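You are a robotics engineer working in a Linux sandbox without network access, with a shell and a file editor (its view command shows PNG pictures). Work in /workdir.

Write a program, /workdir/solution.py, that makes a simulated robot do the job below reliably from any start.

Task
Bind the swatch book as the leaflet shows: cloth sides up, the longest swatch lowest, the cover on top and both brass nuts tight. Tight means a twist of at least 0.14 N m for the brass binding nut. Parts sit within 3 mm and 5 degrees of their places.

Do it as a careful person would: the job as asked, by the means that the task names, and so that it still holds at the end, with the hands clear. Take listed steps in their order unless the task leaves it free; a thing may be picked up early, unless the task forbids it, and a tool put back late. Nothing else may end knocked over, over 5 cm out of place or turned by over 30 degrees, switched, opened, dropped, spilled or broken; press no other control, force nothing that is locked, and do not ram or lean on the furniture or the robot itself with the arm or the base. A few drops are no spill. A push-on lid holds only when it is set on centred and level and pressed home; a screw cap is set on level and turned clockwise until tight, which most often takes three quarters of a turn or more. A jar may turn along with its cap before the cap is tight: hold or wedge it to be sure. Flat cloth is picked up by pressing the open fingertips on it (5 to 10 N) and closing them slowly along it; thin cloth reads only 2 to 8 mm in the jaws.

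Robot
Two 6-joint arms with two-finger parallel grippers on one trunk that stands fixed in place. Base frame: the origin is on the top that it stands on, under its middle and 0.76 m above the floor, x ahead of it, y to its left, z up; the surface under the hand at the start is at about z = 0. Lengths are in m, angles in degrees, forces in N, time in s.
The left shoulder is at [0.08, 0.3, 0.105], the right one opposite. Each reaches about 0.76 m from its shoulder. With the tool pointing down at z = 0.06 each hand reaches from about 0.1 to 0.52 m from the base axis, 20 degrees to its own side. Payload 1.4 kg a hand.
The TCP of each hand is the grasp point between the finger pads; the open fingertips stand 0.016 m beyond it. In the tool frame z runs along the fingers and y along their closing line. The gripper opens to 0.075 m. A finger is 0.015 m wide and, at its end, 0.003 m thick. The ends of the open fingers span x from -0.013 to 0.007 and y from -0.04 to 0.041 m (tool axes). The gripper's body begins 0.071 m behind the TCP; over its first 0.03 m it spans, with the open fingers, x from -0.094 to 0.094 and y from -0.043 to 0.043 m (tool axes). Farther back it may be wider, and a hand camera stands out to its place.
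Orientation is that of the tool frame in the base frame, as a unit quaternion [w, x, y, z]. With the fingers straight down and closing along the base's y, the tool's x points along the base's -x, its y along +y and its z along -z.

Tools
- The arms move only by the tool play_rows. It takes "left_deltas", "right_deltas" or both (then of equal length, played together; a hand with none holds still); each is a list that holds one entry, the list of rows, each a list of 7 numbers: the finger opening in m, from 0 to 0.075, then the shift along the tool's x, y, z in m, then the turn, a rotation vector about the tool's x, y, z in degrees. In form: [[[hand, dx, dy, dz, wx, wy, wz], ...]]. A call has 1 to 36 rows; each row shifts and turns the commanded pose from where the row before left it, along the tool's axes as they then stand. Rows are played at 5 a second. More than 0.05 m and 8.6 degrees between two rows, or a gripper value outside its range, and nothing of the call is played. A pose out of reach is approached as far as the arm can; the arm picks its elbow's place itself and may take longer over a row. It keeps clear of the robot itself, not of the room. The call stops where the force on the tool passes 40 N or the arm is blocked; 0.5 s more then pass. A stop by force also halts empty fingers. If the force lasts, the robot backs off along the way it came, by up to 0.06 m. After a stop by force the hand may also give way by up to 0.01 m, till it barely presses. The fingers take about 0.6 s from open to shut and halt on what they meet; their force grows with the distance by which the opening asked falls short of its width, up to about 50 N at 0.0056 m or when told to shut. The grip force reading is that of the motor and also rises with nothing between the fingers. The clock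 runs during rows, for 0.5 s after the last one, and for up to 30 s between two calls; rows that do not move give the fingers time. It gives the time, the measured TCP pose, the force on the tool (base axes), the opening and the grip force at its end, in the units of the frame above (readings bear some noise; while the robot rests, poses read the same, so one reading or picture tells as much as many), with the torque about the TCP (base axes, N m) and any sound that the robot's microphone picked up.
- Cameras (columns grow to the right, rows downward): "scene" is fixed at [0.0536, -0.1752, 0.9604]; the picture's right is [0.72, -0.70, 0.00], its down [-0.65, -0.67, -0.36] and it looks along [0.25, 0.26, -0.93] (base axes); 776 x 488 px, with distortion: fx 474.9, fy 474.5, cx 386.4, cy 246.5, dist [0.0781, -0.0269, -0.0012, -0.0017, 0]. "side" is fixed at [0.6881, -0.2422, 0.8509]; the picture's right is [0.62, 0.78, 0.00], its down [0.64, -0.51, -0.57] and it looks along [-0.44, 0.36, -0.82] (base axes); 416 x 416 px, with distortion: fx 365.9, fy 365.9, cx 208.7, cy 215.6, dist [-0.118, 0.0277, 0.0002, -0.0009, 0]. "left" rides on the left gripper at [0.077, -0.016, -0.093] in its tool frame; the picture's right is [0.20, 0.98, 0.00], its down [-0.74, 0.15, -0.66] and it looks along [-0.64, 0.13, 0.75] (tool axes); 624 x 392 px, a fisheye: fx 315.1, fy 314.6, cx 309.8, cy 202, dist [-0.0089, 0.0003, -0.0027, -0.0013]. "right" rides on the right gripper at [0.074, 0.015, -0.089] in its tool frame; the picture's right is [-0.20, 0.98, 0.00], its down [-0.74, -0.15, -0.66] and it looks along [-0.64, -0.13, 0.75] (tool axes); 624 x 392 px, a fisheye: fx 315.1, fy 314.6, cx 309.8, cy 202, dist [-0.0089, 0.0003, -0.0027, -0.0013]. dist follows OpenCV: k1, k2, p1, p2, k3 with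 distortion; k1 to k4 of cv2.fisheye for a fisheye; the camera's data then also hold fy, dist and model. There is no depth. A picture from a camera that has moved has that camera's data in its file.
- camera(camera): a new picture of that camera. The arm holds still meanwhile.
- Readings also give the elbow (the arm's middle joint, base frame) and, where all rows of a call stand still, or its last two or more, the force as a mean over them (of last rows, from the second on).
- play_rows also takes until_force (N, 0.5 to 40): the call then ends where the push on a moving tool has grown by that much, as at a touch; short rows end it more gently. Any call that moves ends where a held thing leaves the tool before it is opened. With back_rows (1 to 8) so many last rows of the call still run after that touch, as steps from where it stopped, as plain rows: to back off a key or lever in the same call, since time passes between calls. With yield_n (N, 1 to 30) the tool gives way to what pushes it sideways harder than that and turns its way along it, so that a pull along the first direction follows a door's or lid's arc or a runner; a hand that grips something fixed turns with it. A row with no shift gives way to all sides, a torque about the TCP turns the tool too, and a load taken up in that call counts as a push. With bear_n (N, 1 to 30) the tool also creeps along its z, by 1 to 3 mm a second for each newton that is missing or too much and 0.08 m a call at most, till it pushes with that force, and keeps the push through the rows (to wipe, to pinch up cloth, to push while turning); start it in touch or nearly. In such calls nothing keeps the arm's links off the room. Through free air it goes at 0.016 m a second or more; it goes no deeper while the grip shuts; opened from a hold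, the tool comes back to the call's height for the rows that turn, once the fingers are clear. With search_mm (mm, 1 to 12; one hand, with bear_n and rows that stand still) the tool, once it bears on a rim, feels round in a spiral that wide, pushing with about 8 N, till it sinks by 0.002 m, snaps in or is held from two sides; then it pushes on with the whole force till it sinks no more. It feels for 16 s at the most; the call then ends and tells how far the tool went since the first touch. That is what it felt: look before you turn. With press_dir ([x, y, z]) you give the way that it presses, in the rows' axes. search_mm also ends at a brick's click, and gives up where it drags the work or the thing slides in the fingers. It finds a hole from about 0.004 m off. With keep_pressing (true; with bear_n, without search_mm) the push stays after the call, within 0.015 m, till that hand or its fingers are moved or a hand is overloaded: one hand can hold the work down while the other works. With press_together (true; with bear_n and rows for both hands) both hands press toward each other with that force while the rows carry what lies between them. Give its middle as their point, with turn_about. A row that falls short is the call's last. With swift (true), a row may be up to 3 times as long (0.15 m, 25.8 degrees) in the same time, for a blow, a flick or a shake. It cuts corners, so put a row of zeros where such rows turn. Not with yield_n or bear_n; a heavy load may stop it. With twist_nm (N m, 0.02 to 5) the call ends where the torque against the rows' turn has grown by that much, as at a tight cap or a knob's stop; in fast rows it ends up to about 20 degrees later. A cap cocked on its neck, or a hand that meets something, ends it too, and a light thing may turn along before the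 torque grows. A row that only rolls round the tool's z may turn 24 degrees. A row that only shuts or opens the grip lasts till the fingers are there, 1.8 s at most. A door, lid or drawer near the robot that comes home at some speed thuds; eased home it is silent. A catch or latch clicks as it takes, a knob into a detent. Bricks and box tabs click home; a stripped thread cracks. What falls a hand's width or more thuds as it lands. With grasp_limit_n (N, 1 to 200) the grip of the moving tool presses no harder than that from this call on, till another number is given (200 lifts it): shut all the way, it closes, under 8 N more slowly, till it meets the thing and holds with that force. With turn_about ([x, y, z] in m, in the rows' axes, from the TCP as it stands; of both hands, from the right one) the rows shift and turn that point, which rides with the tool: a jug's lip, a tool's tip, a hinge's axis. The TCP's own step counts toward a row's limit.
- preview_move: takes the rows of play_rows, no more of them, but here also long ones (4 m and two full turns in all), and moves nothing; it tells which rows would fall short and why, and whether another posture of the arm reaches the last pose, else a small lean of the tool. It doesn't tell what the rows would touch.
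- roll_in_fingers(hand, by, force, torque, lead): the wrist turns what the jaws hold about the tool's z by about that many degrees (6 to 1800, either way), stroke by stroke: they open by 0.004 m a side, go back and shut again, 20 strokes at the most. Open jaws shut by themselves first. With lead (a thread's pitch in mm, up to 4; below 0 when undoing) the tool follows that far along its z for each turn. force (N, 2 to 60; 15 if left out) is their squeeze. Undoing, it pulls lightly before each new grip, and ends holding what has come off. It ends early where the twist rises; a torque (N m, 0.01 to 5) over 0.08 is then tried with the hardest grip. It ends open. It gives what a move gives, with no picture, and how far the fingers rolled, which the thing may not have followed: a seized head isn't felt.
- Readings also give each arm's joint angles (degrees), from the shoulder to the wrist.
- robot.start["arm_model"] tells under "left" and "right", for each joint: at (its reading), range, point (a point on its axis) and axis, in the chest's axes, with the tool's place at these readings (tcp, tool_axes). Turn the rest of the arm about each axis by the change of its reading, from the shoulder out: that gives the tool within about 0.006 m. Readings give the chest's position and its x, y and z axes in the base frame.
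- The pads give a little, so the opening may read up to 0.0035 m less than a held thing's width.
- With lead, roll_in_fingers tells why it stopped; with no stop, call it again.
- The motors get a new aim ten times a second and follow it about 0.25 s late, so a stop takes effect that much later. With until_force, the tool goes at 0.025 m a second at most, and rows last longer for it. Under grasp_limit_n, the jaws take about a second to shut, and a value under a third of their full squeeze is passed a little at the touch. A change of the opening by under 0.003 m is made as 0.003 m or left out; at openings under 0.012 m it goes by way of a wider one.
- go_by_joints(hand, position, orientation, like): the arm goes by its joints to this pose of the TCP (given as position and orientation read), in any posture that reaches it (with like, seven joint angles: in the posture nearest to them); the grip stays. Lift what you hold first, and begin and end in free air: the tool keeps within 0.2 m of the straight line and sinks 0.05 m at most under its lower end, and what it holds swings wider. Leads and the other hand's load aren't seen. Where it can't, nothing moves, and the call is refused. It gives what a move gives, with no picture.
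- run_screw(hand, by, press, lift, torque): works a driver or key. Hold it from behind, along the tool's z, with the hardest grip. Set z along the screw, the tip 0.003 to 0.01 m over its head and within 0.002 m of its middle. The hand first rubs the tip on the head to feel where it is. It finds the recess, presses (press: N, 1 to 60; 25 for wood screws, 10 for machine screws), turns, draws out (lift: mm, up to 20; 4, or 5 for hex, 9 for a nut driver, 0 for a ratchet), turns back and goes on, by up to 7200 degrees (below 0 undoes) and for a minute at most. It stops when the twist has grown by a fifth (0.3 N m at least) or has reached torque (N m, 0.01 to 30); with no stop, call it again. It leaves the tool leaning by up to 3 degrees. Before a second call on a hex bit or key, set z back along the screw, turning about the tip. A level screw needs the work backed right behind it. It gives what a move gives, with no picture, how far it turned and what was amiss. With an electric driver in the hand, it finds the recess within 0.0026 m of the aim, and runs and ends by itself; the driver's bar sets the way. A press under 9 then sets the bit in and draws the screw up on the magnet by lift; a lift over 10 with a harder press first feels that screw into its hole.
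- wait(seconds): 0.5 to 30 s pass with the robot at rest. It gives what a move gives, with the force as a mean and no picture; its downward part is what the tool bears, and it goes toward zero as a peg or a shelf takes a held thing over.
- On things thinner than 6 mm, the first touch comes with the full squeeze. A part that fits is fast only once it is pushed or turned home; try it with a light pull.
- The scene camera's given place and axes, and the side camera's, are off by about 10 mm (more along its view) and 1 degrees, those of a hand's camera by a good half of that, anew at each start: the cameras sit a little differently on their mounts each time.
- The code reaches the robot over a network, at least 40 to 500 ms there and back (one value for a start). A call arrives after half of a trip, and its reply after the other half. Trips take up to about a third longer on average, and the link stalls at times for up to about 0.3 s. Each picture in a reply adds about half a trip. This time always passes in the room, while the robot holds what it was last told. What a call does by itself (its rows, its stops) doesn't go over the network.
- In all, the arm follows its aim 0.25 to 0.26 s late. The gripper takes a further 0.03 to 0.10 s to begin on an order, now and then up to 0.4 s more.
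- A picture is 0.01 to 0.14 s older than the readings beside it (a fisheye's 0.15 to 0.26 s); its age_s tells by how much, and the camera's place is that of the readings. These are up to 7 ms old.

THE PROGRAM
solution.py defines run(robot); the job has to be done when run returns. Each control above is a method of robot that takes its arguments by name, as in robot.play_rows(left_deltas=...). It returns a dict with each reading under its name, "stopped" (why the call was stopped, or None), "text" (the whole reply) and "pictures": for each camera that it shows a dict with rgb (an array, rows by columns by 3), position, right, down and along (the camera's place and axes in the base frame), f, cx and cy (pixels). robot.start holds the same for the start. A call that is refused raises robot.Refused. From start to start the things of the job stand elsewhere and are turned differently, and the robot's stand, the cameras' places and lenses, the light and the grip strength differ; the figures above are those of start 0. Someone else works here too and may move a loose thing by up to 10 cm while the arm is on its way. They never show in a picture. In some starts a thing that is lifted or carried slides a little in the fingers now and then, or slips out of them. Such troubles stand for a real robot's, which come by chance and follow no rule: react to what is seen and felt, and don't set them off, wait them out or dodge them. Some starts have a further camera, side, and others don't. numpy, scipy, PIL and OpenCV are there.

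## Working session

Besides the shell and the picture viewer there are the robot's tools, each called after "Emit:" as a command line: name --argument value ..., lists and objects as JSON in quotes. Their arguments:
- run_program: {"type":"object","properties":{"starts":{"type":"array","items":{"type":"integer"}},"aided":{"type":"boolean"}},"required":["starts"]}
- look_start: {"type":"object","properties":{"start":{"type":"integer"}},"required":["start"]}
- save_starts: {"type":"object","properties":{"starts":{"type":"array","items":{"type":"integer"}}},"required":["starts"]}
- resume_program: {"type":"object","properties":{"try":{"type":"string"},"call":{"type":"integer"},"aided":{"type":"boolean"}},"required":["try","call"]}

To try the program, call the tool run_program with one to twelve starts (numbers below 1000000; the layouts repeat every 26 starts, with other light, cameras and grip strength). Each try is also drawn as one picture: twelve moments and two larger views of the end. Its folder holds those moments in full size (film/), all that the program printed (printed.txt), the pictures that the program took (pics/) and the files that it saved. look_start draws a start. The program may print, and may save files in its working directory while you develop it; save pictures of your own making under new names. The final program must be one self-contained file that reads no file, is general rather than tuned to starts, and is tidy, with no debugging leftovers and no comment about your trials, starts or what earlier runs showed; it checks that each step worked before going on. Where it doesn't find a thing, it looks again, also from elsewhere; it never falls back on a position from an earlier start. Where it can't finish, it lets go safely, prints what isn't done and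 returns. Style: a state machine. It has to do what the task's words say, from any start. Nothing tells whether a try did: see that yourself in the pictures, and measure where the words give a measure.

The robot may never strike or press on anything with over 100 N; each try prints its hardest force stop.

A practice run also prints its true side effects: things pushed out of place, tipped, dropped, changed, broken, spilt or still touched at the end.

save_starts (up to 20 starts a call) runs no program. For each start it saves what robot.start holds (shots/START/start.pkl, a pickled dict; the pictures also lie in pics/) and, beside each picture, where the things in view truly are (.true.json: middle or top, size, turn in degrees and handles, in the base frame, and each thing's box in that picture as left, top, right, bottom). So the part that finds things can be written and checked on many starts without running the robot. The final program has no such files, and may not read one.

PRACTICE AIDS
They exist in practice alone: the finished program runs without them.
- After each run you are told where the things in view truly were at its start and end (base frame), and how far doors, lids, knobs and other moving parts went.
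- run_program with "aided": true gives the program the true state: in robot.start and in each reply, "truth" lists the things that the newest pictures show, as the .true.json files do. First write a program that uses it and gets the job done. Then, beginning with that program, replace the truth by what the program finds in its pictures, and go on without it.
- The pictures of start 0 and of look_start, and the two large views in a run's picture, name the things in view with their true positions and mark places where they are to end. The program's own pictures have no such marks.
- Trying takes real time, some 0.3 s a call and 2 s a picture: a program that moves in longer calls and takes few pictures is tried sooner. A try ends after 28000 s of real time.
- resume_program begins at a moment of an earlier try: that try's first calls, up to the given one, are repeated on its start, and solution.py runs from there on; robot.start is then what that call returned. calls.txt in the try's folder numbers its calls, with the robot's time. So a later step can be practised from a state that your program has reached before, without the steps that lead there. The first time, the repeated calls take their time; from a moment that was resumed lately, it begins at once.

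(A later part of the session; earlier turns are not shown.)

```bash
cd /workdir; ls; cat build.sh; wc -l src/* dev/*; cat src/a_head.py
```

```text
__pycache__
build.sh
dev
pics
runs
shots
solution.py
src
start0
v
#!/bin/bash
cd /workdir; cat src/*.py > dev/lib.py; cat dev/lib.py "$@" > solution.py; python3 -m py_compile solution.py && wc -l solution.py
     182 src/a_head.py
     134 src/b_picture.py
     242 src/d_arm.py
      55 dev/base.py
      16 dev/cal1.py
   13894 dev/cal2.pkl
      32 dev/cal2.py
       1 dev/cal3.pkl
      59 dev/cal3.py
      20 dev/dbg.py
      55 dev/exp_1.py
      36 dev/exp_head.py
      53 dev/fing.py
      62 dev/fit0.py
      26 dev/geo.py
     558 dev/lib.py
      18 dev/mount.py
      20 dev/reach.py
   15463 total
"""Bind the canvas swatch book: swatches, longest first, then the cover and the two nuts."""
from dataclasses import dataclass
from functools import partial

import cv2
import numpy as np
from scipy.spatial.transform import Rotation

MM = 0.001
DEG = np.pi / 180


# --------------------------------------------------------------------------------------------
# Poses are 4 x 4 matrices. A twist is a rotation vector followed by a shift.
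# --------------------------------------------------------------------------------------------

def pose(axes=None, origin=(0, 0, 0)):
    result = np.eye(4)
    if axes is not None:
        result[:3, :3] = axes
    result[:3, 3] = origin
    return result


def twist(vector):
    return pose(cv2.Rodrigues(np.array(vector[:3], float))[0], vector[3:])


def untwist(frame):
    return np.r_[Rotation.from_matrix(frame[:3, :3]).as_rotvec(), frame[:3, 3]]


def shift(x=0.0, y=0.0, z=0.0):
    return pose(None, (x, y, z))


def turn(x=0.0, y=0.0, z=0.0):
    return twist((x, y, z, 0, 0, 0))


def inverse(frame):
    return pose(frame[:3, :3].T, -frame[:3, :3].T @ frame[:3, 3])


def carry(frame, points):
    return np.asarray(points, float) @ frame[:3, :3].T + frame[:3, 3]


def flat(x, y, z, yaw):
    return shift(x, y, z) @ turn(z=yaw)


def yaw_of(frame):
    return np.arctan2(frame[1, 0], frame[0, 0])


def tilt_of(frame):
    return np.arccos(np.clip(frame[2, 2], -1, 1))


def levelled(frame, z):
    return flat(frame[0, 3], frame[1, 3], z, yaw_of(frame))


def wrapped(angle):
    return (angle + np.pi) % (2 * np.pi) - np.pi


def adjoint(frame):
    """The matrix that takes a twist from the frame's own axes to its parent's."""
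    axes, origin = frame[:3, :3], frame[:3, 3]
    return np.block([[axes, np.zeros((3, 3))], [np.cross(origin, axes.T).T, axes]])


def spread(tilt, yaw, across, height):
    """The covariance of a twist with these standard deviations."""
    return np.diag(np.square([tilt, tilt, yaw, across, across, height]))


def blend(start, end, share):
    step = untwist(inverse(start) @ end)
    return start @ twist(step * share)


# --------------------------------------------------------------------------------------------
# The kit. A plate's frame lies in its top face, midway between its holes, with x to its free
# end. The jig's frame lies on the table, midway between its posts, with x along the book.
# --------------------------------------------------------------------------------------------

WIDTH, THICKNESS = 55 * MM, 4 * MM
HOLES, HOLE_RADIUS, SPINE = (-24 * MM, 24 * MM), 3.5 * MM, -37 * MM
POST_TOP, POST_RADIUS, BACK_TOP, REST_TOP = 57 * MM, 2.66 * MM, 10 * MM, 13 * MM
NUT_RADIUS, NUT_HEIGHT, NUT_BORE = 10.3 * MM, 14 * MM, 2.9 * MM
JIG_MIDDLE = 53.3 * MM

FINGER_EDGES = np.array([[4.23, 0.25, 17.18], [-7.57, -0.34, 14.56], [-55.45, 2.44, -39.83],
                         [5.78, 2.55, 16.25], [5.87, 7.42, -11.16], [6.0, 21.48, -45.13]]) * MM
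FINGERTIP, WIDE_OPEN = 16 * MM, 75 * MM
DOWNWARD = pose(np.diag([-1.0, 1.0, -1.0]))


# --------------------------------------------------------------------------------------------
# Outlines: what a camera at `eye` sees of a thing, as named runs of points with tangents.
# --------------------------------------------------------------------------------------------

def line(start, end, count, margin=2 * MM):
    start, end = np.array(start, float), np.array(end, float)
    length = np.linalg.norm(end - start)
    along = (end - start) / length
    steps = np.linspace(margin, length - margin, count)[:, None]
    return np.hstack([start + steps * along, np.tile(along, (count, 1))])


def arc(centre, radius, count, middle=0.0, span=2 * np.pi):
    angle = middle + ((np.arange(count) + 0.5) / count - 0.5) * span
    cos, sin, zero = np.cos(angle), np.sin(angle), np.zeros(count)
    return np.c_[np.array(centre) + radius * np.c_[cos, sin, zero], -sin, cos, zero]


def cylinder_sides(x, radius, low, high, eye, count):
    away = np.arctan2(-eye[1], x - eye[0])
    touch = np.pi / 2 + np.arcsin(min(1.0, radius / max(np.hypot(eye[1], x - eye[0]), MM)))
    feet = [(x + radius * np.cos(angle), radius * np.sin(angle)) for angle in (away - touch, away + touch)]
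    return np.vstack([line((*foot, low), (*foot, high), count, MM) for foot in feet]), away


def plate_outline(length, eye):
    end, half = SPINE + length, WIDTH / 2
    count = round(length / (3.5 * MM))
    return {"spine": line((SPINE, half, 0), (SPINE, -half, 0), 18),
            "near": line((SPINE, -half, 0), (end, -half, 0), count),
            "end": line((end, -half, 0), (end, half, 0), 14),
            "far": line((end, half, 0), (SPINE, half, 0), count),
            "hole 0": arc((HOLES[0], 0, 0), HOLE_RADIUS, 20),
            "hole 1": arc((HOLES[1], 0, 0), HOLE_RADIUS, 20)}


def jig_outline(stack_top, eye):
    inner, rails, board = np.array([[91.2, 29.55, 9.0], [103.2, 39.9, 8.6], [105.1, 42.9, 4.7]]) * MM
    middle = np.array([JIG_MIDDLE, 0, 0])
    runs = {"inner": [], "outer": []}
    for axis, count in ((0, 16), (1, 40)):
        for sign in (1, -1):
            out = sign * (eye - middle)[axis]
            outermost = max((rails, board, board * (1, 1, 0)),
                            key=lambda edge: (edge[axis] - out) / (eye[2] - edge[2]))
            for name, edge in (("inner", inner), ("outer", outermost)):
                ends = np.tile(edge, (2, 1))
                ends[:, axis] *= sign
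                ends[0, 1 - axis] *= -1
                runs[name].append(line(*(ends + middle), count, 4 * MM))
    runs = {name: np.vstack(parts) for name, parts in runs.items()}
    for index, x in enumerate(HOLES):
        sides, away = cylinder_sides(x, POST_RADIUS, stack_top, POST_TOP - 1.5 * MM, eye, 12)
        runs[f"post {index}"] = np.vstack([sides, arc((x, 0, POST_TOP - 2.3 * MM), POST_RADIUS, 8, away, np.pi)])
    return runs


def nut_outline(eye):
    """The nut's frame lies in its top face."""
    sides, away = cylinder_sides(0, NUT_RADIUS, -NUT_HEIGHT, 0, eye, 5)
    return {"rim": arc((0, 0, 0), NUT_RADIUS, 48), "bore": arc((0, 0, 0), NUT_BORE, 20), "sides": sides}


def finger_outline(opening, eye):
    corner = FINGER_EDGES + (0, opening / 2, 0)
    run = np.vstack([line(corner[0], corner[1], 6, 1.5 * MM), line(corner[1], corner[2], 20, 3 * MM),
                     line(corner[3], corner[4], 12, 1.5 * MM), line(corner[4], corner[5], 20, 3 * MM),
                     line(corner[0], corner[3], 2, 0.5 * MM)])
    return {"one": run, "other": run * (1, -1, 1, 1, -1, 1)}


def box_edges(x_range, y_range, z_range):
    """Points along the top and bottom rims of a box."""
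    corners = [(x_range[0], y_range[0]), (x_range[1], y_range[0]), (x_range[1], y_range[1]), (x_range[0], y_range[1])]
    return np.vstack([line((*corners[i - 1], z), (*corners[i], z), 12, 0)[:, :3] for i in range(4) for z in z_range])


def plate_body(length):
    return box_edges((SPINE, SPINE + length), (-WIDTH / 2, WIDTH / 2), (-THICKNESS, 0))
```

```bash
cd /workdir; cat src/b_picture.py src/d_arm.py
```

```text
# --------------------------------------------------------------------------------------------
# Pictures, and fitting outlines to their edges
# --------------------------------------------------------------------------------------------

def camera_pose(data):
    axes = np.array([data["right"], data["down"], data["along"]]).T
    return pose(Rotation.from_matrix(axes).as_matrix(), data["position"])


@dataclass
class Fit:
    """An outline laid on a picture."""
    in_camera: np.ndarray
    information: np.ndarray
    matched: dict
    visible: dict

    def share(self, *names):
        names = names or self.matched
        return sum(self.matched[name] for name in names) / max(1, sum(self.visible[name] for name in names))

    def count(self, *names):
        return sum(self.matched[name] for name in names or self.matched)


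class Picture:
    def __init__(self, data, eye=None):
        self.data = data
        self.eye = camera_pose(data) if eye is None else eye
        colour = cv2.cvtColor(data["rgb"].astype(np.float32) / 255, cv2.COLOR_RGB2Lab)
        self.lab = cv2.GaussianBlur(colour, (0, 0), 0.6)
        self.lens = np.zeros(colour.shape[:2], np.uint8)
        self.lens[2:-2, 2:-2] = 1
        if data.get("model") == "fisheye":
            rows, columns = np.indices(self.lens.shape)
            self.lens[np.hypot(columns - data["cx"], rows - data["cy"]) > 0.98 * data["f"]] = 0
        self.clear = self.lens.copy()

    def project(self, points):
        """Pixels of points that are given in the camera's frame."""
        x, y, z = np.moveaxis(points, -1, 0)
        k = np.r_[self.data.get("dist", ()), np.zeros(5)]
        if self.data.get("model") == "fisheye":
            radius = np.hypot(x, y) + 1e-12
            angle = np.minimum(np.arctan2(radius, z), 1.5)
            scale = angle * np.polyval([k[3], k[2], k[1], k[0], 1], angle ** 2) / radius
            u, v = x * scale, y * scale
        else:
            x, y = (np.clip(value / np.maximum(z, 1e-6), -1.2, 1.2) for value in (x, y))
            square = x * x + y * y
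            scale = np.polyval([k[4], k[1], k[0], 1], square)
            u = x * scale + 2 * k[2] * x * y + k[3] * (square + 2 * x * x)
            v = y * scale + k[2] * (square + 2 * y * y) + 2 * k[3] * x * y
        return np.stack([self.data["f"] * u + self.data["cx"],
                         self.data.get("fy", self.data["f"]) * v + self.data["cy"]], -1)

    @staticmethod
    def sample(image, pixels, method=cv2.INTER_LINEAR):
        grid = np.asarray(pixels, np.float32)
        values = cv2.remap(image, grid.reshape(len(grid), -1, 2), None, method)
        return values.reshape(grid.shape[:-1] + image.shape[2:])

    def without(self, *bodies, mask=None):
        """The mask of usable pixels, less these convex bodies (points in the camera's frame)."""
        mask = (self.clear if mask is None else mask).copy()
        for body in bodies:
            hull = cv2.convexHull(self.project(body).round().astype(np.int32))
            cv2.fillConvexPoly(mask, hull, 0)
            cv2.polylines(mask, [hull], True, 0, 5)
        return mask

    def directions(self, points, tangents):
        pixels = self.project(points)
        along = self.project(points + 1e-4 * tangents) - pixels
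        along /= np.linalg.norm(along, axis=-1, keepdims=True) + 1e-12
        return pixels, along, np.stack([-along[..., 1], along[..., 0]], -1)

    def nearest_edges(self, points, tangents, reach, mask):
        """For each outline point, the best colour edge within `reach` pixels across the outline."""
        pixels, along, across = self.directions(points, tangents)
        steps = np.arange(-reach - 1, reach + 1.01, 0.5)
        grid = pixels[:, None] + steps[None, :, None] * across[:, None]
        profile = sum(self.sample(self.lab, grid + side * along[:, None], cv2.INTER_CUBIC) for side in (-1, 0, 1)) / 3
        slope = np.linalg.norm(profile[:, 2:] - profile[:, :-2], axis=2)
        steps, before, here, after = steps[2:-2], slope[:, :-2], slope[:, 1:-1], slope[:, 2:]
        usable = self.sample(mask, grid[:, 2:-2], cv2.INTER_NEAREST) > 0
        peaks = usable & (here >= before) & (here >= after) & (here > 1.5)
        score = peaks * np.sqrt(here) * np.exp(-0.5 * (steps / (0.8 * reach)) ** 2)
        best = (np.arange(len(points)), score.argmax(1))
        bend = before[best] - 2 * here[best] + after[best] - 1e-6
        offset = steps[best[1]] + 0.25 * (before[best] - after[best]) / bend
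        visible = usable[:, len(steps) // 2]
        return pixels + offset[:, None] * across, across, visible & (score[best] > 0), visible, here[best]

    def fit(self, outline, guess, doubt, reach=6, mask=None, start=None):
        """Refine a thing's pose in the camera's frame; `doubt` is the guess's covariance."""
        mask = self.clear if mask is None else mask
        prior = np.linalg.inv(doubt)
        found = guess if start is None else start
        for width in [wide for wide in (14, 10, 8, 6, 5, 4, 3, 3) if wide <= reach] + [2, 2, 2]:
            runs = outline(inverse(found)[:3, 3])
            points, tangents = np.hsplit(np.vstack(list(runs.values())), 2)
            edges, across, met, visible, strength = self.nearest_edges(
                carry(found, points), tangents @ found[:3, :3].T, width, mask)
            trust = met * strength ** 2 / (strength ** 2 + 9) / (0.5 * width) ** 2
            for _ in range(3):
                seen = carry(found, points)
                pixels = self.project(seen)
                error = np.sum((pixels - edges) * across, 1)
                pull = np.stack([np.sum((self.project(seen + 1e-6 * axis) - pixels) * across, 1) / 1e-6
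                                 for axis in found[:3, :3].T], 1)
                jacobian = np.hstack([np.cross(points, pull), pull])
                weight = trust / (1 + (error / (0.25 * width)) ** 2)
                information = jacobian.T @ (jacobian * weight[:, None])
                gradient = jacobian.T @ (weight * error) + prior @ untwist(inverse(guess) @ found)
                found = found @ twist(-np.linalg.solve(information + prior, gradient))
        names = np.repeat(list(runs), [len(run) for run in runs.values()])
        close = met & (np.abs(error) < 0.8)
        return Fit(found, information, {name: int(close[names == name].sum()) for name in runs},
                   {name: int(visible[names == name].sum()) for name in runs})

    def best_shift(self, outline, guess, axes, extent, step, mask=None):
        """The guess, moved over a grid along two of its axes to where edges support it best."""
        mask = self.clear if mask is None else mask
        points, tangents = np.hsplit(np.vstack(list(outline(inverse(guess)[:3, 3]).values())), 2)
        steps = np.arange(-extent, extent + step / 2, step)
        offsets = np.stack(np.meshgrid(steps, steps), -1).reshape(-1, 2) @ np.asarray(axes)
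        pixels, _, across = self.directions(carry(guess, points + offsets[:, None]), tangents @ guess[:3, :3].T)
        soft = cv2.GaussianBlur(self.lab, (0, 0), 1.0)
        contrast = np.linalg.norm(self.sample(soft, pixels + 1.5 * across) - self.sample(soft, pixels - 1.5 * across), axis=2)
        support = np.where(self.sample(mask, pixels, cv2.INTER_NEAREST) > 0, contrast / (contrast + 8), 0.2)
        return guess @ shift(*offsets[support.sum(1).argmax()])


# --------------------------------------------------------------------------------------------
# An arm: kinematics, calibration from what its camera sees, and motion
# --------------------------------------------------------------------------------------------

class Setback(Exception):
    """A step did not work as meant."""


class Arm:
    JOINTS = [0, 1, 3, 4, 5, 6]
    # Calibration: joint offsets, joint sag per lever, camera mount, the jig's x, y and yaw.
    PRIOR = np.r_[np.zeros(6), 0, -0.03, -0.03, -0.15, -0.15, 0, np.zeros(9)]
    PRIOR_SPREAD = np.r_[[0.025] * 6, 1e-6, 0.05, 0.05, 0.15, 0.15, 1e-6, [0.008] * 3, [0.006] * 3, 0.02, 0.02, 0.03]
    PLAY = spread(0.12 * DEG, 0.12 * DEG, 0.6 * MM, 0.4 * MM)

    def __init__(self, robot, side):
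        self.robot, self.side = robot, side
        start = robot.start
        model = start["arm_model"][side]
        chest = pose(np.array(start["chest axes"]).T, start["chest position"])
        self.home = np.radians(model["at"])[self.JOINTS]
        self.limits = np.radians(model["range"])[self.JOINTS]
        self.points = carry(chest, np.array(model["point"])[self.JOINTS])
        axes = np.array(model["axis"])[self.JOINTS] @ chest[:3, :3].T
        self.axes = axes / np.linalg.norm(axes, axis=1, keepdims=True)
        self.home_tool = chest @ pose(Rotation.from_matrix(np.array(model["tool_axes"]).T).as_matrix(), model["tcp"])
        self.take(start)
        self.command = self.read_tool
        self.jaws = WIDE_OPEN
        self.nominal_mount = inverse(self.read_tool) @ camera_pose(start["pictures"][side])
        self.calibration = self.PRIOR.copy()
        self.sightings = []
        self.mount_fits = []
        self.first_jig = None

    # Kinematics

    def chain(self, joints):
        """The tool's pose, and each joint's twist in the base frame."""
        frame, twists = np.eye(4), np.empty((6, 6))
        for index, (point, axis, angle) in enumerate(zip(self.points, self.axes, joints - self.home)):
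            (x, y, z), (a, b, c) = frame[:3, :3] @ point + frame[:3, 3], frame[:3, :3] @ axis
            twists[:, index] = a, b, c, y * c - z * b, z * a - x * c, x * b - y * a
            rotation = cv2.Rodrigues(axis * angle)[0]
            frame = frame @ pose(rotation, point - rotation @ point)
        return frame @ self.home_tool, twists

    def levers(self, joints):
        tool, twists = self.chain(joints)
        x, y, _ = carry(tool, (-0.04, 0, -0.12))
        return twists[5] + twists[0] * y - twists[1] * x

    def true_chain(self, joints):
        return self.chain(joints + self.calibration[:6] + self.calibration[6:12] * self.levers(joints))

    def solve(self, goal, joints, chain=None):
        """Joints near the given ones that put the tool at the goal, and how far they miss it."""
        joints, scale = joints.copy(), np.repeat([0.2, 1.0], 3)
        for _ in range(25):
            tool, twists = (chain or self.true_chain)(joints)
            error = untwist(inverse(tool) @ goal) * scale
            if np.linalg.norm(error) < 2e-5:
                break
            jacobian = (adjoint(inverse(tool)) @ twists) * scale[:, None]
            step = np.linalg.solve(jacobian.T @ jacobian + 2e-5 * np.eye(6), jacobian.T @ error)
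            joints += step * min(1.0, 0.4 / (np.abs(step).max() + 1e-9))
        return joints, np.linalg.norm(error)

    def posture(self, goal):
        """The elbow-up joints for a tool pose, and the angle by which they keep off their limits."""
        bearing = np.arctan2(*(carry(goal, (-0.044, 0, -0.185)) - self.points[0])[1::-1])
        seed = np.radians([0, 25, 80, 70, 90, 0])
        seed[0] = bearing * np.sign(self.axes[0, 2])
        seed[5] = wrapped(yaw_of(goal) - bearing - np.pi) * np.sign(self.axes[5, 2])
        joints, miss = self.solve(goal, seed)
        room = np.minimum(joints - self.limits[:, 0], self.limits[:, 1] - joints) - (0, 0, 12 * DEG, 0, 0, 0)
        return joints, room.min() if miss < 0.5 * MM else -np.inf

    # Calibration

    @property
    def mount(self):
        return self.nominal_mount @ twist(self.calibration[12:18])

    @property
    def jig(self):
        x, y, yaw = self.calibration[18:]
        return self.first_jig @ flat(x, y, 0, yaw)

    @property
    def tool(self):
        return self.true_chain(self.joints)[0]

    def learn_mount(self, picture):
        """Find the camera's place on the hand from the fingers in its picture."""
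        outline, guess = partial(finger_outline, self.opening), inverse(self.nominal_mount)
        lever = adjoint(self.nominal_mount)
        doubt = lever @ np.diag(self.PRIOR_SPREAD[12:18] ** 2) @ lever.T
        starts = [picture.best_shift(outline, shift(z=depth) @ guess, guess[:2, :3], 11 * MM, MM, picture.lens)
                  for depth in np.arange(-15, 16, 6) * MM]
        fit = max((picture.fit(outline, guess, doubt, 6, picture.lens, start) for start in starts), key=Fit.count)
        if min(fit.share("one"), fit.share("other")) < 0.6:
            return False
        self.mount_fits.append((untwist(guess @ inverse(fit.in_camera)), lever.T @ fit.information @ lever))
        self.calibrate()
        return True

    def learn(self, picture, fit, height=None):
        """Calibrate with a sight of the jig, or of a thing that lies level at a known height."""
        noise = np.linalg.inv(fit.information + np.linalg.inv(spread(0.5, 0.5, 0.1, 0.1))) + self.PLAY
        if height is not None:
            noise += spread(0.15 * DEG, 1.0, 1.0, 0.3 * MM)
        self.sightings.append((picture.joints, self.levers(picture.joints), fit.in_camera, np.linalg.inv(noise), height))
        self.calibrate()
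        picture.eye = self.true_chain(picture.joints)[0] @ self.mount

    def calibrate(self):
        for _ in range(3):
            normal = np.diag(self.PRIOR_SPREAD ** -2)
            gradient = normal @ (self.calibration - self.PRIOR)
            for value, information in self.mount_fits:
                normal[12:18, 12:18] += information
                gradient[12:18] += information @ (self.calibration[12:18] - value)
            for joints, levers, in_camera, information, height in self.sightings:
                tool, twists = self.chain(joints + self.calibration[:6] + self.calibration[6:12] * levers)
                seen = tool @ self.mount @ in_camera
                error = untwist(inverse(self.jig if height is None else levelled(seen, height)) @ seen)
                moves = adjoint(inverse(seen)) @ twists
                jig_moves = -np.eye(6)[:, [3, 4, 2]] * (height is None)
                jacobian = np.hstack([moves, moves * levers, adjoint(inverse(in_camera)), jig_moves])
                weight = information / max(1.0, np.sqrt(error @ information @ error / 12))
                normal += jacobian.T @ weight @ jacobian
                gradient += jacobian.T @ weight @ error
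            self.calibration = self.calibration - np.linalg.solve(normal, gradient)

    # Readings

    def take(self, reply):
        side = self.side
        w, x, y, z = reply[f"{side}_orientation"]
        self.read_tool = pose(Rotation.from_quat([x, y, z, w]).as_matrix(), reply[f"{side}_position"])
        rough = np.radians(reply[f"{side}_joint angles"])[self.JOINTS]
        self.joints = self.solve(self.read_tool, rough, self.chain)[0]
        self.opening = reply[f"{side}_opening"]
        self.force = np.array(reply.get(f"{side}_mean force", reply[f"{side}_wrist_force"]))
        self.reply = reply

    def picture_from(self, data):
        picture = Picture(data, self.tool @ self.mount)
        picture.joints = self.joints
        camera = inverse(self.mount)
        bodies = [box_edges((-0.09, 0.012), (-0.07, 0.07), (-0.1, -0.066))]
        corner = FINGER_EDGES + (0, self.opening / 2, 0)
        base = np.array([[6 * MM, self.opening / 2, -0.056], corner[5] + (0, 2 * MM, -9 * MM), corner[5] + (-0.05, 0, -0.02)])
        for part in (corner[[0, 1, 2, 3, 4]], np.vstack([corner[[1, 2, 4, 5]], base])):
            bodies += [part, part * (1, -1, 1)]
        picture.clear = picture.without(*(carry(camera, body) for body in bodies))
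        return picture

    def look(self):
        return self.picture_from(self.robot.camera(camera=self.side)["pictures"][self.side])

    # Motion

    def play(self, poses, hold=0, **options):
        """Lead the command through these poses (as read); tell whether it got to the last."""
        rows, last = [], self.command
        for goal in list(poses) + [poses[-1] if poses else last] * hold:
            step = untwist(inverse(last) @ goal)
            count = max(1, int(np.ceil(max(np.linalg.norm(step[:3]) / (8 * DEG), np.linalg.norm(step[3:]) / 0.04))))
            for frame in [blend(last, goal, (index + 1) / count) for index in range(count)]:
                step = untwist(inverse(last) @ frame)
                rows.append(([self.jaws, *step[3:], *np.degrees(step[:3])], frame))
                last = frame
        for first in range(0, len(rows), 36):
            batch = rows[first:first + 36]
            deltas = [[[float(value) for value in row] for row, _ in batch]]
            self.take(self.robot.play_rows(**{f"{self.side}_deltas": deltas}, **options))
            self.command = batch[-1][1]
            lag = untwist(inverse(self.command) @ self.read_tool)
            if (self.reply["stopped"] or "out of reach" in self.reply["text"]
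                    or np.linalg.norm(lag[3:]) > 0.025 or np.linalg.norm(lag[:3]) > 6 * DEG):
                self.command = self.read_tool
                return False
        return True

    def as_read(self, goal, near=None):
        """The joints, kept within their limits, and the reading that go with a true tool pose."""
        joints, _ = self.solve(goal, self.joints if near is None else near)
        joints = np.clip(joints, self.limits[:, 0] + 1.5 * DEG, self.limits[:, 1] - 1.5 * DEG)
        return joints, self.chain(joints)[0]

    @property
    def aim(self):
        """The true pose that the command stands for."""
        return self.true_chain(self.solve(self.command, self.joints, self.chain)[0])[0]

    def glide(self, *goals, step=0.02, hold=2, **options):
        """Move on straight lines through true tool poses."""
        poses, last, joints = [], self.aim, self.joints
        for goal in goals:
            way = untwist(inverse(last) @ goal)
            count = max(1, int(np.ceil(max(np.linalg.norm(way[:3]) / (5 * DEG), np.linalg.norm(way[3:]) / step))))
            for index in range(count):
                joints, reading = self.as_read(blend(last, goal, (index + 1) / count), joints)
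                poses.append(reading)
            last = goal
        return self.play(poses, hold, **options)

    def swing(self, goal, hold=2):
        """Move to a true tool pose round the arm's base, with the height changing evenly."""
        start, first = self.aim, self.solve(self.command, self.joints, self.chain)[0]
        final, room = self.posture(goal)
        if room < -4 * DEG:
            raise Setback(f"the {self.side} arm does not reach there")
        distance = np.linalg.norm(goal[:3, 3] - start[:3, 3])
        count = int(max(np.abs(final - first).max() / (6 * DEG), distance / 0.022)) + 2
        poses = []
        for share in (np.arange(count) + 1) / count:
            share -= 0.4 * np.sin(2 * np.pi * share) / (2 * np.pi)
            joints = first + share * (final - first)
            frame = self.true_chain(joints)[0]
            frame[2, 3] = start[2, 3] + share * (goal[2, 3] - start[2, 3])
            poses.append(self.as_read(frame, joints)[1])
        return self.play(poses, hold)

    def settle(self, goal, tolerance=0.5 * MM, tries=5):
        """Lead the command beyond the goal until the joints' friction leaves the tool on it."""
        for _ in range(tries):
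            error = inverse(self.tool) @ goal
            if np.linalg.norm(untwist(error) * (0.05, 0.05, 0.05, 1, 1, 0.5)) < tolerance:
                return True
            aim = self.aim @ twist(0.7 * untwist(error))
            lead = untwist(inverse(goal) @ aim)
            self.glide(goal @ twist(lead * min(1.0, 6 * MM / (np.linalg.norm(lead[3:]) + 1e-9))), hold=1)
        return False

    def set_jaws(self, opening, hold=4, **options):
        self.jaws = opening
        return self.play([], hold, **options)
```

```bash
cd /workdir; cat dev/dbg.py dev/exp_1.py dev/base.py; cat runs/006_start0/printed.txt
```

```text
import pickle, time
np.set_printoptions(precision=2, suppress=True, linewidth=200)
PICS = []
def show(T): v = untwist(T); return f"[{v[3]*1e3:.1f} {v[4]*1e3:.1f} {v[5]*1e3:.1f} | {np.degrees(v[0]):.1f} {np.degrees(v[1]):.1f} {np.degrees(v[2]):.1f}]"
def where(T): return f"({T[0,3]*1e3:.1f} {T[1,3]*1e3:.1f} {T[2,3]*1e3:.1f} yaw {np.degrees(yaw_of(T)):.1f} tilt {np.degrees(T[0,2]):.1f} {np.degrees(T[1,2]):.1f})"
def overlay(name, picture, *items, k=2):
    im = cv2.resize(picture.data['rgb'][..., ::-1], None, fx=k, fy=k, interpolation=cv2.INTER_CUBIC)
    for (outline, T), col in zip(items, ((0,255,0),(255,0,255),(255,255,0),(0,0,255))):
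        X = np.vstack(list(outline(inverse(T)[:3,3]).values()))[:, :3]
        for u in picture.project(carry(T, X)):
            x, y = ((u+.5)*k-.5).round().astype(int); im[max(y,0):max(y+2,0), max(x,0):max(x+2,0)] = col
    cv2.imwrite(name+'.png', im)
def extra(r):
    return [x for x in r['text'].split('\n') if not any(x.startswith(k) for k in ('t:','left_','right_','chest','taken','left joints','right joints'))]
def true_of(robot, key):
    r = robot.camera(camera='scene'); return [(x['centre'], x['yaw'], x['tilt']) for x in r.get('truth', []) if key in x['name']]
def true_plate(robot, key):
    x = [x for x in robot.start['truth'] if key in x['name']][0]; L = x['size'][0]
    return flat(*x['centre'][:2], x['centre'][2]+0.002, x['yaw']*DEG) @ shift(-L/2-SPINE), L
def see_jig(arm, top=BACK_TOP, hide=(), first=False, name=None):
    p = arm.look(); outline = partial(jig_outline, top); guess = inverse(p.eye) @ arm.jig
    mask = p.without(*hide)
    doubt = spread(3*DEG, 3*DEG, 0.02, 0.015) if first else spread(0.5*DEG, 0.5*DEG, 0.002, 0.002)
    start = p.best_shift(outline, guess, np.eye(3)[:2], 0.025, 0.002, mask) if first else None
    f = p.fit(outline, guess, doubt, 14 if first else 5, mask, start)
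    print('jig', show(inverse(guess) @ f.in_camera), f.matched, f.visible)
    arm.learn(p, f)
    if name: overlay(name, p, (outline, f.in_camera))
    return p, f
def run(robot):
    t0=time.time()
    L = Arm(robot, 'left')
    print('mount', L.learn_mount(L.picture_from(robot.start['pictures']['left'])), L.calibration[12:18]*1e3)
    L.first_jig = flat(0.28, 0.06+JIG_MIDDLE, 0, -90*DEG)
    for i,(x, y, z, yaw) in enumerate(((0.0,0,0.13,0), (0.0,0.03,0.1,40), (0.01,-0.03,0.09,-20), (0,0,0.095,0))):
        L.swing(L.jig @ flat(x, y, z, yaw*DEG) @ DOWNWARD, 3); see_jig(L, first=i<2)
    print('cal', np.degrees(L.calibration[:12]), L.calibration[12:]*1e3)
    P, length = true_plate(robot, 'green'); outline = partial(plate_outline, length)
    grip = shift(0.025, 0, FINGERTIP-0.008) @ DOWNWARD
    L.swing(shift(z=0.07) @ P @ shift(-0.02) @ grip, 3)
    for h in (0.035, 0.016, None):
        p = L.look(); guess = inverse(p.eye) @ P
        f = p.fit(outline, guess, spread(1.5*DEG, 3*DEG, 0.008, 0.005), 10, None, p.best_shift(outline, guess, np.eye(3)[:2], 0.012, 0.001))
        print('plate', where(p.eye @ f.in_camera), f.matched, f.visible); L.learn(p, f, 0.017); P = levelled(p.eye @ f.in_camera, 0.017); print('  ->', where(p.eye @ f.in_camera))
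        if h: L.glide(shift(z=h) @ P @ grip, hold=3)
    overlay('o_pre', p, (outline, f.in_camera))
    L.settle(shift(z=0.014) @ P @ grip, 0.001)
    L.glide(P @ grip, step=0.005); print('at grip', show(inverse(P @ grip) @ L.tool), L.force)
    L.set_jaws(0.0, 7, grasp_limit_n=20); print('closed', L.opening, L.reply['left_grip_force'], extra(L.reply))
    def held(guess, name=None):
        p = L.look(); f = p.fit(outline, inverse(L.mount) @ guess, spread(3*DEG, 2*DEG, 0.004, 0.003), 8)
        H = L.mount @ f.in_camera; print('held', show(grip @ H), f.matched, f.visible)
        if name: overlay(name, p, (outline, f.in_camera))
        return H, p, f
    H = inverse(grip)
    H, _, _ = held(H)
    L.glide(shift(z=0.06) @ L.aim, step=0.01); H, _, _ = held(H, 'o_held'); print(true_of(robot, 'green'), where(L.tool @ H))
    top = lambda x, y, z: L.jig @ shift(x, y, POST_TOP + THICKNESS + z) @ inverse(H)
    L.swing(top(0.0, 0.04, 0.012), 3); H, _, _ = held(H)
    see_jig(L, hide=[carry(inverse(L.mount) @ H, plate_body(length))], name='o_side')
    L.glide(top(0, 0, 0.008))
    for z in (0.005, 0.002):
        L.glide(top(0, 0, z), step=0.002); print('glide', show(inverse(top(0,0,z)) @ L.tool)); ok = L.settle(top(0, 0, z)); print('settled', ok, show(inverse(top(0,0,z)) @ L.tool), L.reply['t'])
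        H, p, f = held(H); overlay(f'o_hover{z*1e3:.0f}', p, (partial(jig_outline, BACK_TOP), inverse(p.eye) @ L.jig), k=3)
    print(true_of(robot, 'green'), where(L.tool @ H))
    for i in range(5):
        L.glide(shift(z=-0.003) @ L.aim, step=0.0015); print('down', show(inverse(L.jig) @ L.tool @ H), L.force, extra(L.reply))
    H, p, f = held(H); overlay('o_in', p, (outline, f.in_camera), k=3)
    for i in range(4):
        L.glide(shift(z=-0.009) @ L.aim, step=0.003); print('down', show(inverse(L.jig) @ L.tool @ H), L.force, extra(L.reply))
    H, p, f = held(H)
    L.set_jaws(0.066); L.glide(shift(z=0.07) @ L.aim); print(true_of(robot, 'green'))
    see_jig(L, name='o_end')
    print('real', time.time()-t0)
import numpy as np, cv2, pickle, json
from scipy.spatial.transform import Rotation as Rot
def load(s): return pickle.load(open(f'/workdir/shots/{s}/start.pkl','rb'))
def truth(s):
    T={}
    for c in ['scene','left','right','side']:
        try:
            for x in json.load(open(f'/workdir/shots/{s}/pics/000_{c}.true.json'))['things']:
                T[(x['name'],tuple(x['centre']))]=x
        except FileNotFoundError: pass
    return list(T.values())
def camRT(p):
    R=np.array([p['right'],p['down'],p['along']]).T
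    u,_,v=np.linalg.svd(R); return u@v,np.array(p['position'])
def proj_cam(p,X):
    X=np.asarray(X,float); d=p['dist']
    if p['model']=='fisheye':
        r=np.hypot(X[...,0],X[...,1])+1e-12; th=np.arctan2(r,X[...,2]); t2=th*th
        s=th*(1+t2*(d[0]+t2*(d[1]+t2*(d[2]+t2*d[3]))))/r
        x,y=X[...,0]*s,X[...,1]*s
    else:
        a,b=X[...,0]/X[...,2],X[...,1]/X[...,2]; r2=a*a+b*b
        k=1+r2*(d[0]+r2*(d[1]+r2*d[4]))
        x=a*k+2*d[2]*a*b+d[3]*(r2+2*a*a); y=b*k+d[2]*(r2+2*b*b)+2*d[3]*a*b
    return np.stack([p['f']*x+p['cx'],p['fy']*y+p['cy']],-1)
def proj(p,X):
    R,t=camRT(p); return proj_cam(p,(np.asarray(X)-t)@R)
def ortho(p,z,x0,x1,y0,y1,res):
    xs=np.arange(x1,x0,-res); ys=np.arange(y1,y0,-res)
    X=np.stack(np.broadcast_arrays(xs[:,None],ys[None,:],z),-1)
    uv=proj(p,X).astype(np.float32)
    return cv2.remap(p['rgb'],uv[...,0],uv[...,1],cv2.INTER_CUBIC)
class Kin:
    def __init__(s,start,side):
        m=start['arm_model'][side]; k=[0,1,3,4,5,6]
        s.at=np.radians(m['at'])[k]; s.rng=np.radians(m['range'])[k]
        s.pt=np.array(m['point'])[k]+[0,0,0.105]; s.ax=np.array(m['axis'])[k]; s.ax/=np.linalg.norm(s.ax,axis=1)[:,None]
        s.tcp=np.array(m['tcp'])+[0,0,0.105]; u,_,v=np.linalg.svd(np.array(m['tool_axes']).T); s.R0=u@v
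    def fk(s,q):
        R=np.eye(3); t=np.zeros(3); P=[];A=[]
        for i in range(6):
            p=R@s.pt[i]+t; a=R@s.ax[i]; P.append(p);A.append(a)
            Q=cv2.Rodrigues(a*(q[i]-s.at[i]))[0]; R=Q@R; t=Q@(t-p)+p
        x=R@s.tcp+t; P=np.array(P);A=np.array(A)
        return x,R@s.R0,np.vstack([np.cross(A,x-P).T,A.T])
    def ik(s,x,R,q0=None):
        q=s.at.copy() if q0 is None else q0.copy()
        if q0 is None: q[0]=s.at[0]+s.ax[0][2]*np.arctan2(x[1]-s.pt[0][1],x[0]-s.pt[0][0])
        for _ in range(100):
            a,B,J=s.fk(q); e=np.r_[x-a,0.2*Rot.from_matrix(R@B.T).as_rotvec()]; J=J*np.array([1,1,1,.2,.2,.2])[:,None]
            d=np.linalg.solve(J.T@J+1e-5*np.eye(6),J.T@e); q+=d*min(1,0.3/(np.abs(d).max()+1e-9))
            if np.linalg.norm(e)<1e-5: break
        return q,np.linalg.norm(e)
def down(yaw):
    c,s=np.cos(np.radians(yaw)),np.sin(np.radians(yaw)); x=np.array([c,s,0]); z=np.array([0,0,-1.]); return np.array([x,np.cross(z,x),z]).T
mount True [-1.1   1.54  2.67 -0.86 -4.14  5.28]
jig [-5.0 -5.5 -3.9 | -2.4 0.7 -0.6] {'inner': 112, 'outer': 101, 'post 0': 22, 'post 1': 28} {'inner': 112, 'outer': 105, 'post 0': 32, 'post 1': 32}
jig [-1.6 0.9 -0.7 | 0.2 0.1 0.5] {'inner': 92, 'outer': 79, 'post 0': 30, 'post 1': 31} {'inner': 92, 'outer': 84, 'post 0': 32, 'post 1': 32}
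jig [0.1 -0.3 0.1 | -0.1 -0.0 -0.2] {'inner': 91, 'outer': 84, 'post 0': 22, 'post 1': 31} {'inner': 91, 'outer': 84, 'post 0': 32, 'post 1': 32}
jig [-0.7 0.5 0.0 | -0.0 -0.0 0.2] {'inner': 112, 'outer': 106, 'post 0': 21, 'post 1': 32} {'inner': 112, 'outer': 112, 'post 0': 32, 'post 1': 32}
cal [ 0.2  -1.19  0.54 -1.38  1.11  0.59  0.   -0.92 -2.12 -7.62 -6.99 -0.  ] [ 0.85  3.08  2.74 -1.06 -3.93  5.26 -3.47  3.28  1.23]
plate (458.8 319.2 14.7 yaw -111.4 tilt 0.3 -0.3) {'spine': 18, 'near': 44, 'end': 14, 'far': 44, 'hole 0': 9, 'hole 1': 4} {'spine': 18, 'near': 44, 'end': 14, 'far': 44, 'hole 0': 20, 'hole 1': 20}
  -> (457.6 319.7 16.1 yaw -111.6 tilt 0.1 -0.2)
plate (457.4 317.1 17.0 yaw -111.8 tilt 0.4 -0.7) {'spine': 18, 'near': 44, 'end': 14, 'far': 44, 'hole 0': 7, 'hole 1': 6} {'spine': 18, 'near': 44, 'end': 14, 'far': 44, 'hole 0': 20, 'hole 1': 20}
  -> (456.9 317.2 17.1 yaw -111.8 tilt 0.4 -0.6)
plate (456.8 317.1 17.4 yaw -111.8 tilt 0.6 -0.8) {'spine': 18, 'near': 44, 'end': 12, 'far': 43, 'hole 0': 8, 'hole 1': 10} {'spine': 18, 'near': 44, 'end': 14, 'far': 44, 'hole 0': 20, 'hole 1': 20}
  -> (456.7 317.4 17.3 yaw -111.7 tilt 0.6 -0.7)
at grip [1.0 0.8 -3.6 | -0.2 -0.1 -0.0] [ 0.23 -0.13  1.39]
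closed 0.0547 18.2 []
held [0.2 -0.0 1.1 | -1.2 0.5 0.2] {'spine': 18, 'near': 29, 'end': 11, 'far': 34, 'hole 0': 10, 'hole 1': 15} {'spine': 18, 'near': 29, 'end': 14, 'far': 34, 'hole 0': 20, 'hole 1': 20}
held [0.3 0.0 0.5 | -0.7 3.8 0.2] {'spine': 18, 'near': 29, 'end': 13, 'far': 35, 'hole 0': 6, 'hole 1': 10} {'spine': 18, 'near': 29, 'end': 14, 'far': 35, 'hole 0': 20, 'hole 1': 20}
[([0.442, 0.279, 0.069], -112.0, 3)] (455.5 318.2 73.2 yaw -111.6 tilt -0.3 -3.7)
held [1.1 -0.0 0.2 | -0.2 3.9 0.1] {'spine': 18, 'near': 29, 'end': 11, 'far': 34, 'hole 0': 18, 'hole 1': 17} {'spine': 18, 'near': 29, 'end': 14, 'far': 35, 'hole 0': 20, 'hole 1': 20}
jig [1.4 -0.9 1.5 | -0.0 -0.0 -0.3] {'inner': 36, 'outer': 34, 'post 0': 27, 'post 1': 30} {'inner': 36, 'outer': 34, 'post 0': 32, 'post 1': 32}
glide [1.6 0.6 1.8 | 0.3 0.3 -0.2]
settled False [-0.5 -0.5 -0.7 | -0.3 -0.1 0.1] 42.7
held [1.1 -0.0 0.4 | -0.1 4.0 0.1] {'spine': 18, 'near': 29, 'end': 13, 'far': 35, 'hole 0': 17, 'hole 1': 17} {'spine': 18, 'near': 29, 'end': 14, 'far': 35, 'hole 0': 20, 'hole 1': 20}
glide [0.7 -0.5 -0.7 | -0.2 0.1 0.0]
settled True [0.1 -0.3 0.5 | 0.0 -0.1 -0.0] 46.5
held [1.0 0.0 0.5 | -0.5 4.0 0.1] {'spine': 18, 'near': 29, 'end': 14, 'far': 34, 'hole 0': 15, 'hole 1': 16} {'spine': 18, 'near': 29, 'end': 14, 'far': 34, 'hole 0': 20, 'hole 1': 20}
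[([0.279, 0.073, 0.062], -90.0, 0)] (283.2 118.9 62.6 yaw -90.3 tilt 0.4 0.1)
down [0.9 1.1 61.2 | -0.2 -0.3 0.1] [-0.23 -0.34  0.73] []
down [0.9 0.6 58.6 | -0.2 -0.3 0.1] [-0.17 -0.52  0.34] []
down [0.3 0.1 54.5 | -0.3 -0.2 0.1] [ 1.22 -1.76  0.69] []
down [0.5 0.5 53.1 | -0.2 -0.3 0.1] [-0.3   0.03  1.09] []
down [0.4 -0.1 49.0 | -0.3 -0.2 0.1] [ 0.83 -1.27  1.26] []
held [1.1 -0.0 0.4 | -0.1 3.9 0.2] {'spine': 18, 'near': 29, 'end': 14, 'far': 34, 'hole 0': 9, 'hole 1': 14} {'spine': 18, 'near': 29, 'end': 14, 'far': 34, 'hole 0': 20, 'hole 1': 20}
down [0.4 0.2 39.9 | 0.2 -0.4 0.1] [-0.21 -0.09  0.87] []
down [0.9 0.4 30.9 | 0.2 -0.4 0.1] [-0.1  -1.05  1.18] []
down [-0.4 1.1 21.9 | 0.2 -0.4 0.1] [-0.33 -0.7   1.41] []
down [-0.0 1.4 18.8 | 0.2 -0.4 0.1] [ 1.13 -1.74  5.37] []
held [0.1 -0.5 1.3 | -0.4 4.1 0.2] {'spine': 18, 'near': 18, 'end': 14, 'far': 34, 'hole 0': 5, 'hole 1': 8} {'spine': 18, 'near': 27, 'end': 14, 'far': 34, 'hole 0': 20, 'hole 1': 20}
[([0.279, 0.074, 0.013], -89.0, 0)]
jig [-0.4 0.2 0.4 | 0.6 -0.1 0.1] {'inner': 105, 'outer': 82, 'post 0': 16, 'post 1': 16} {'inner': 105, 'outer': 83, 'post 0': 32, 'post 1': 32}
real 253.16628050804138
```

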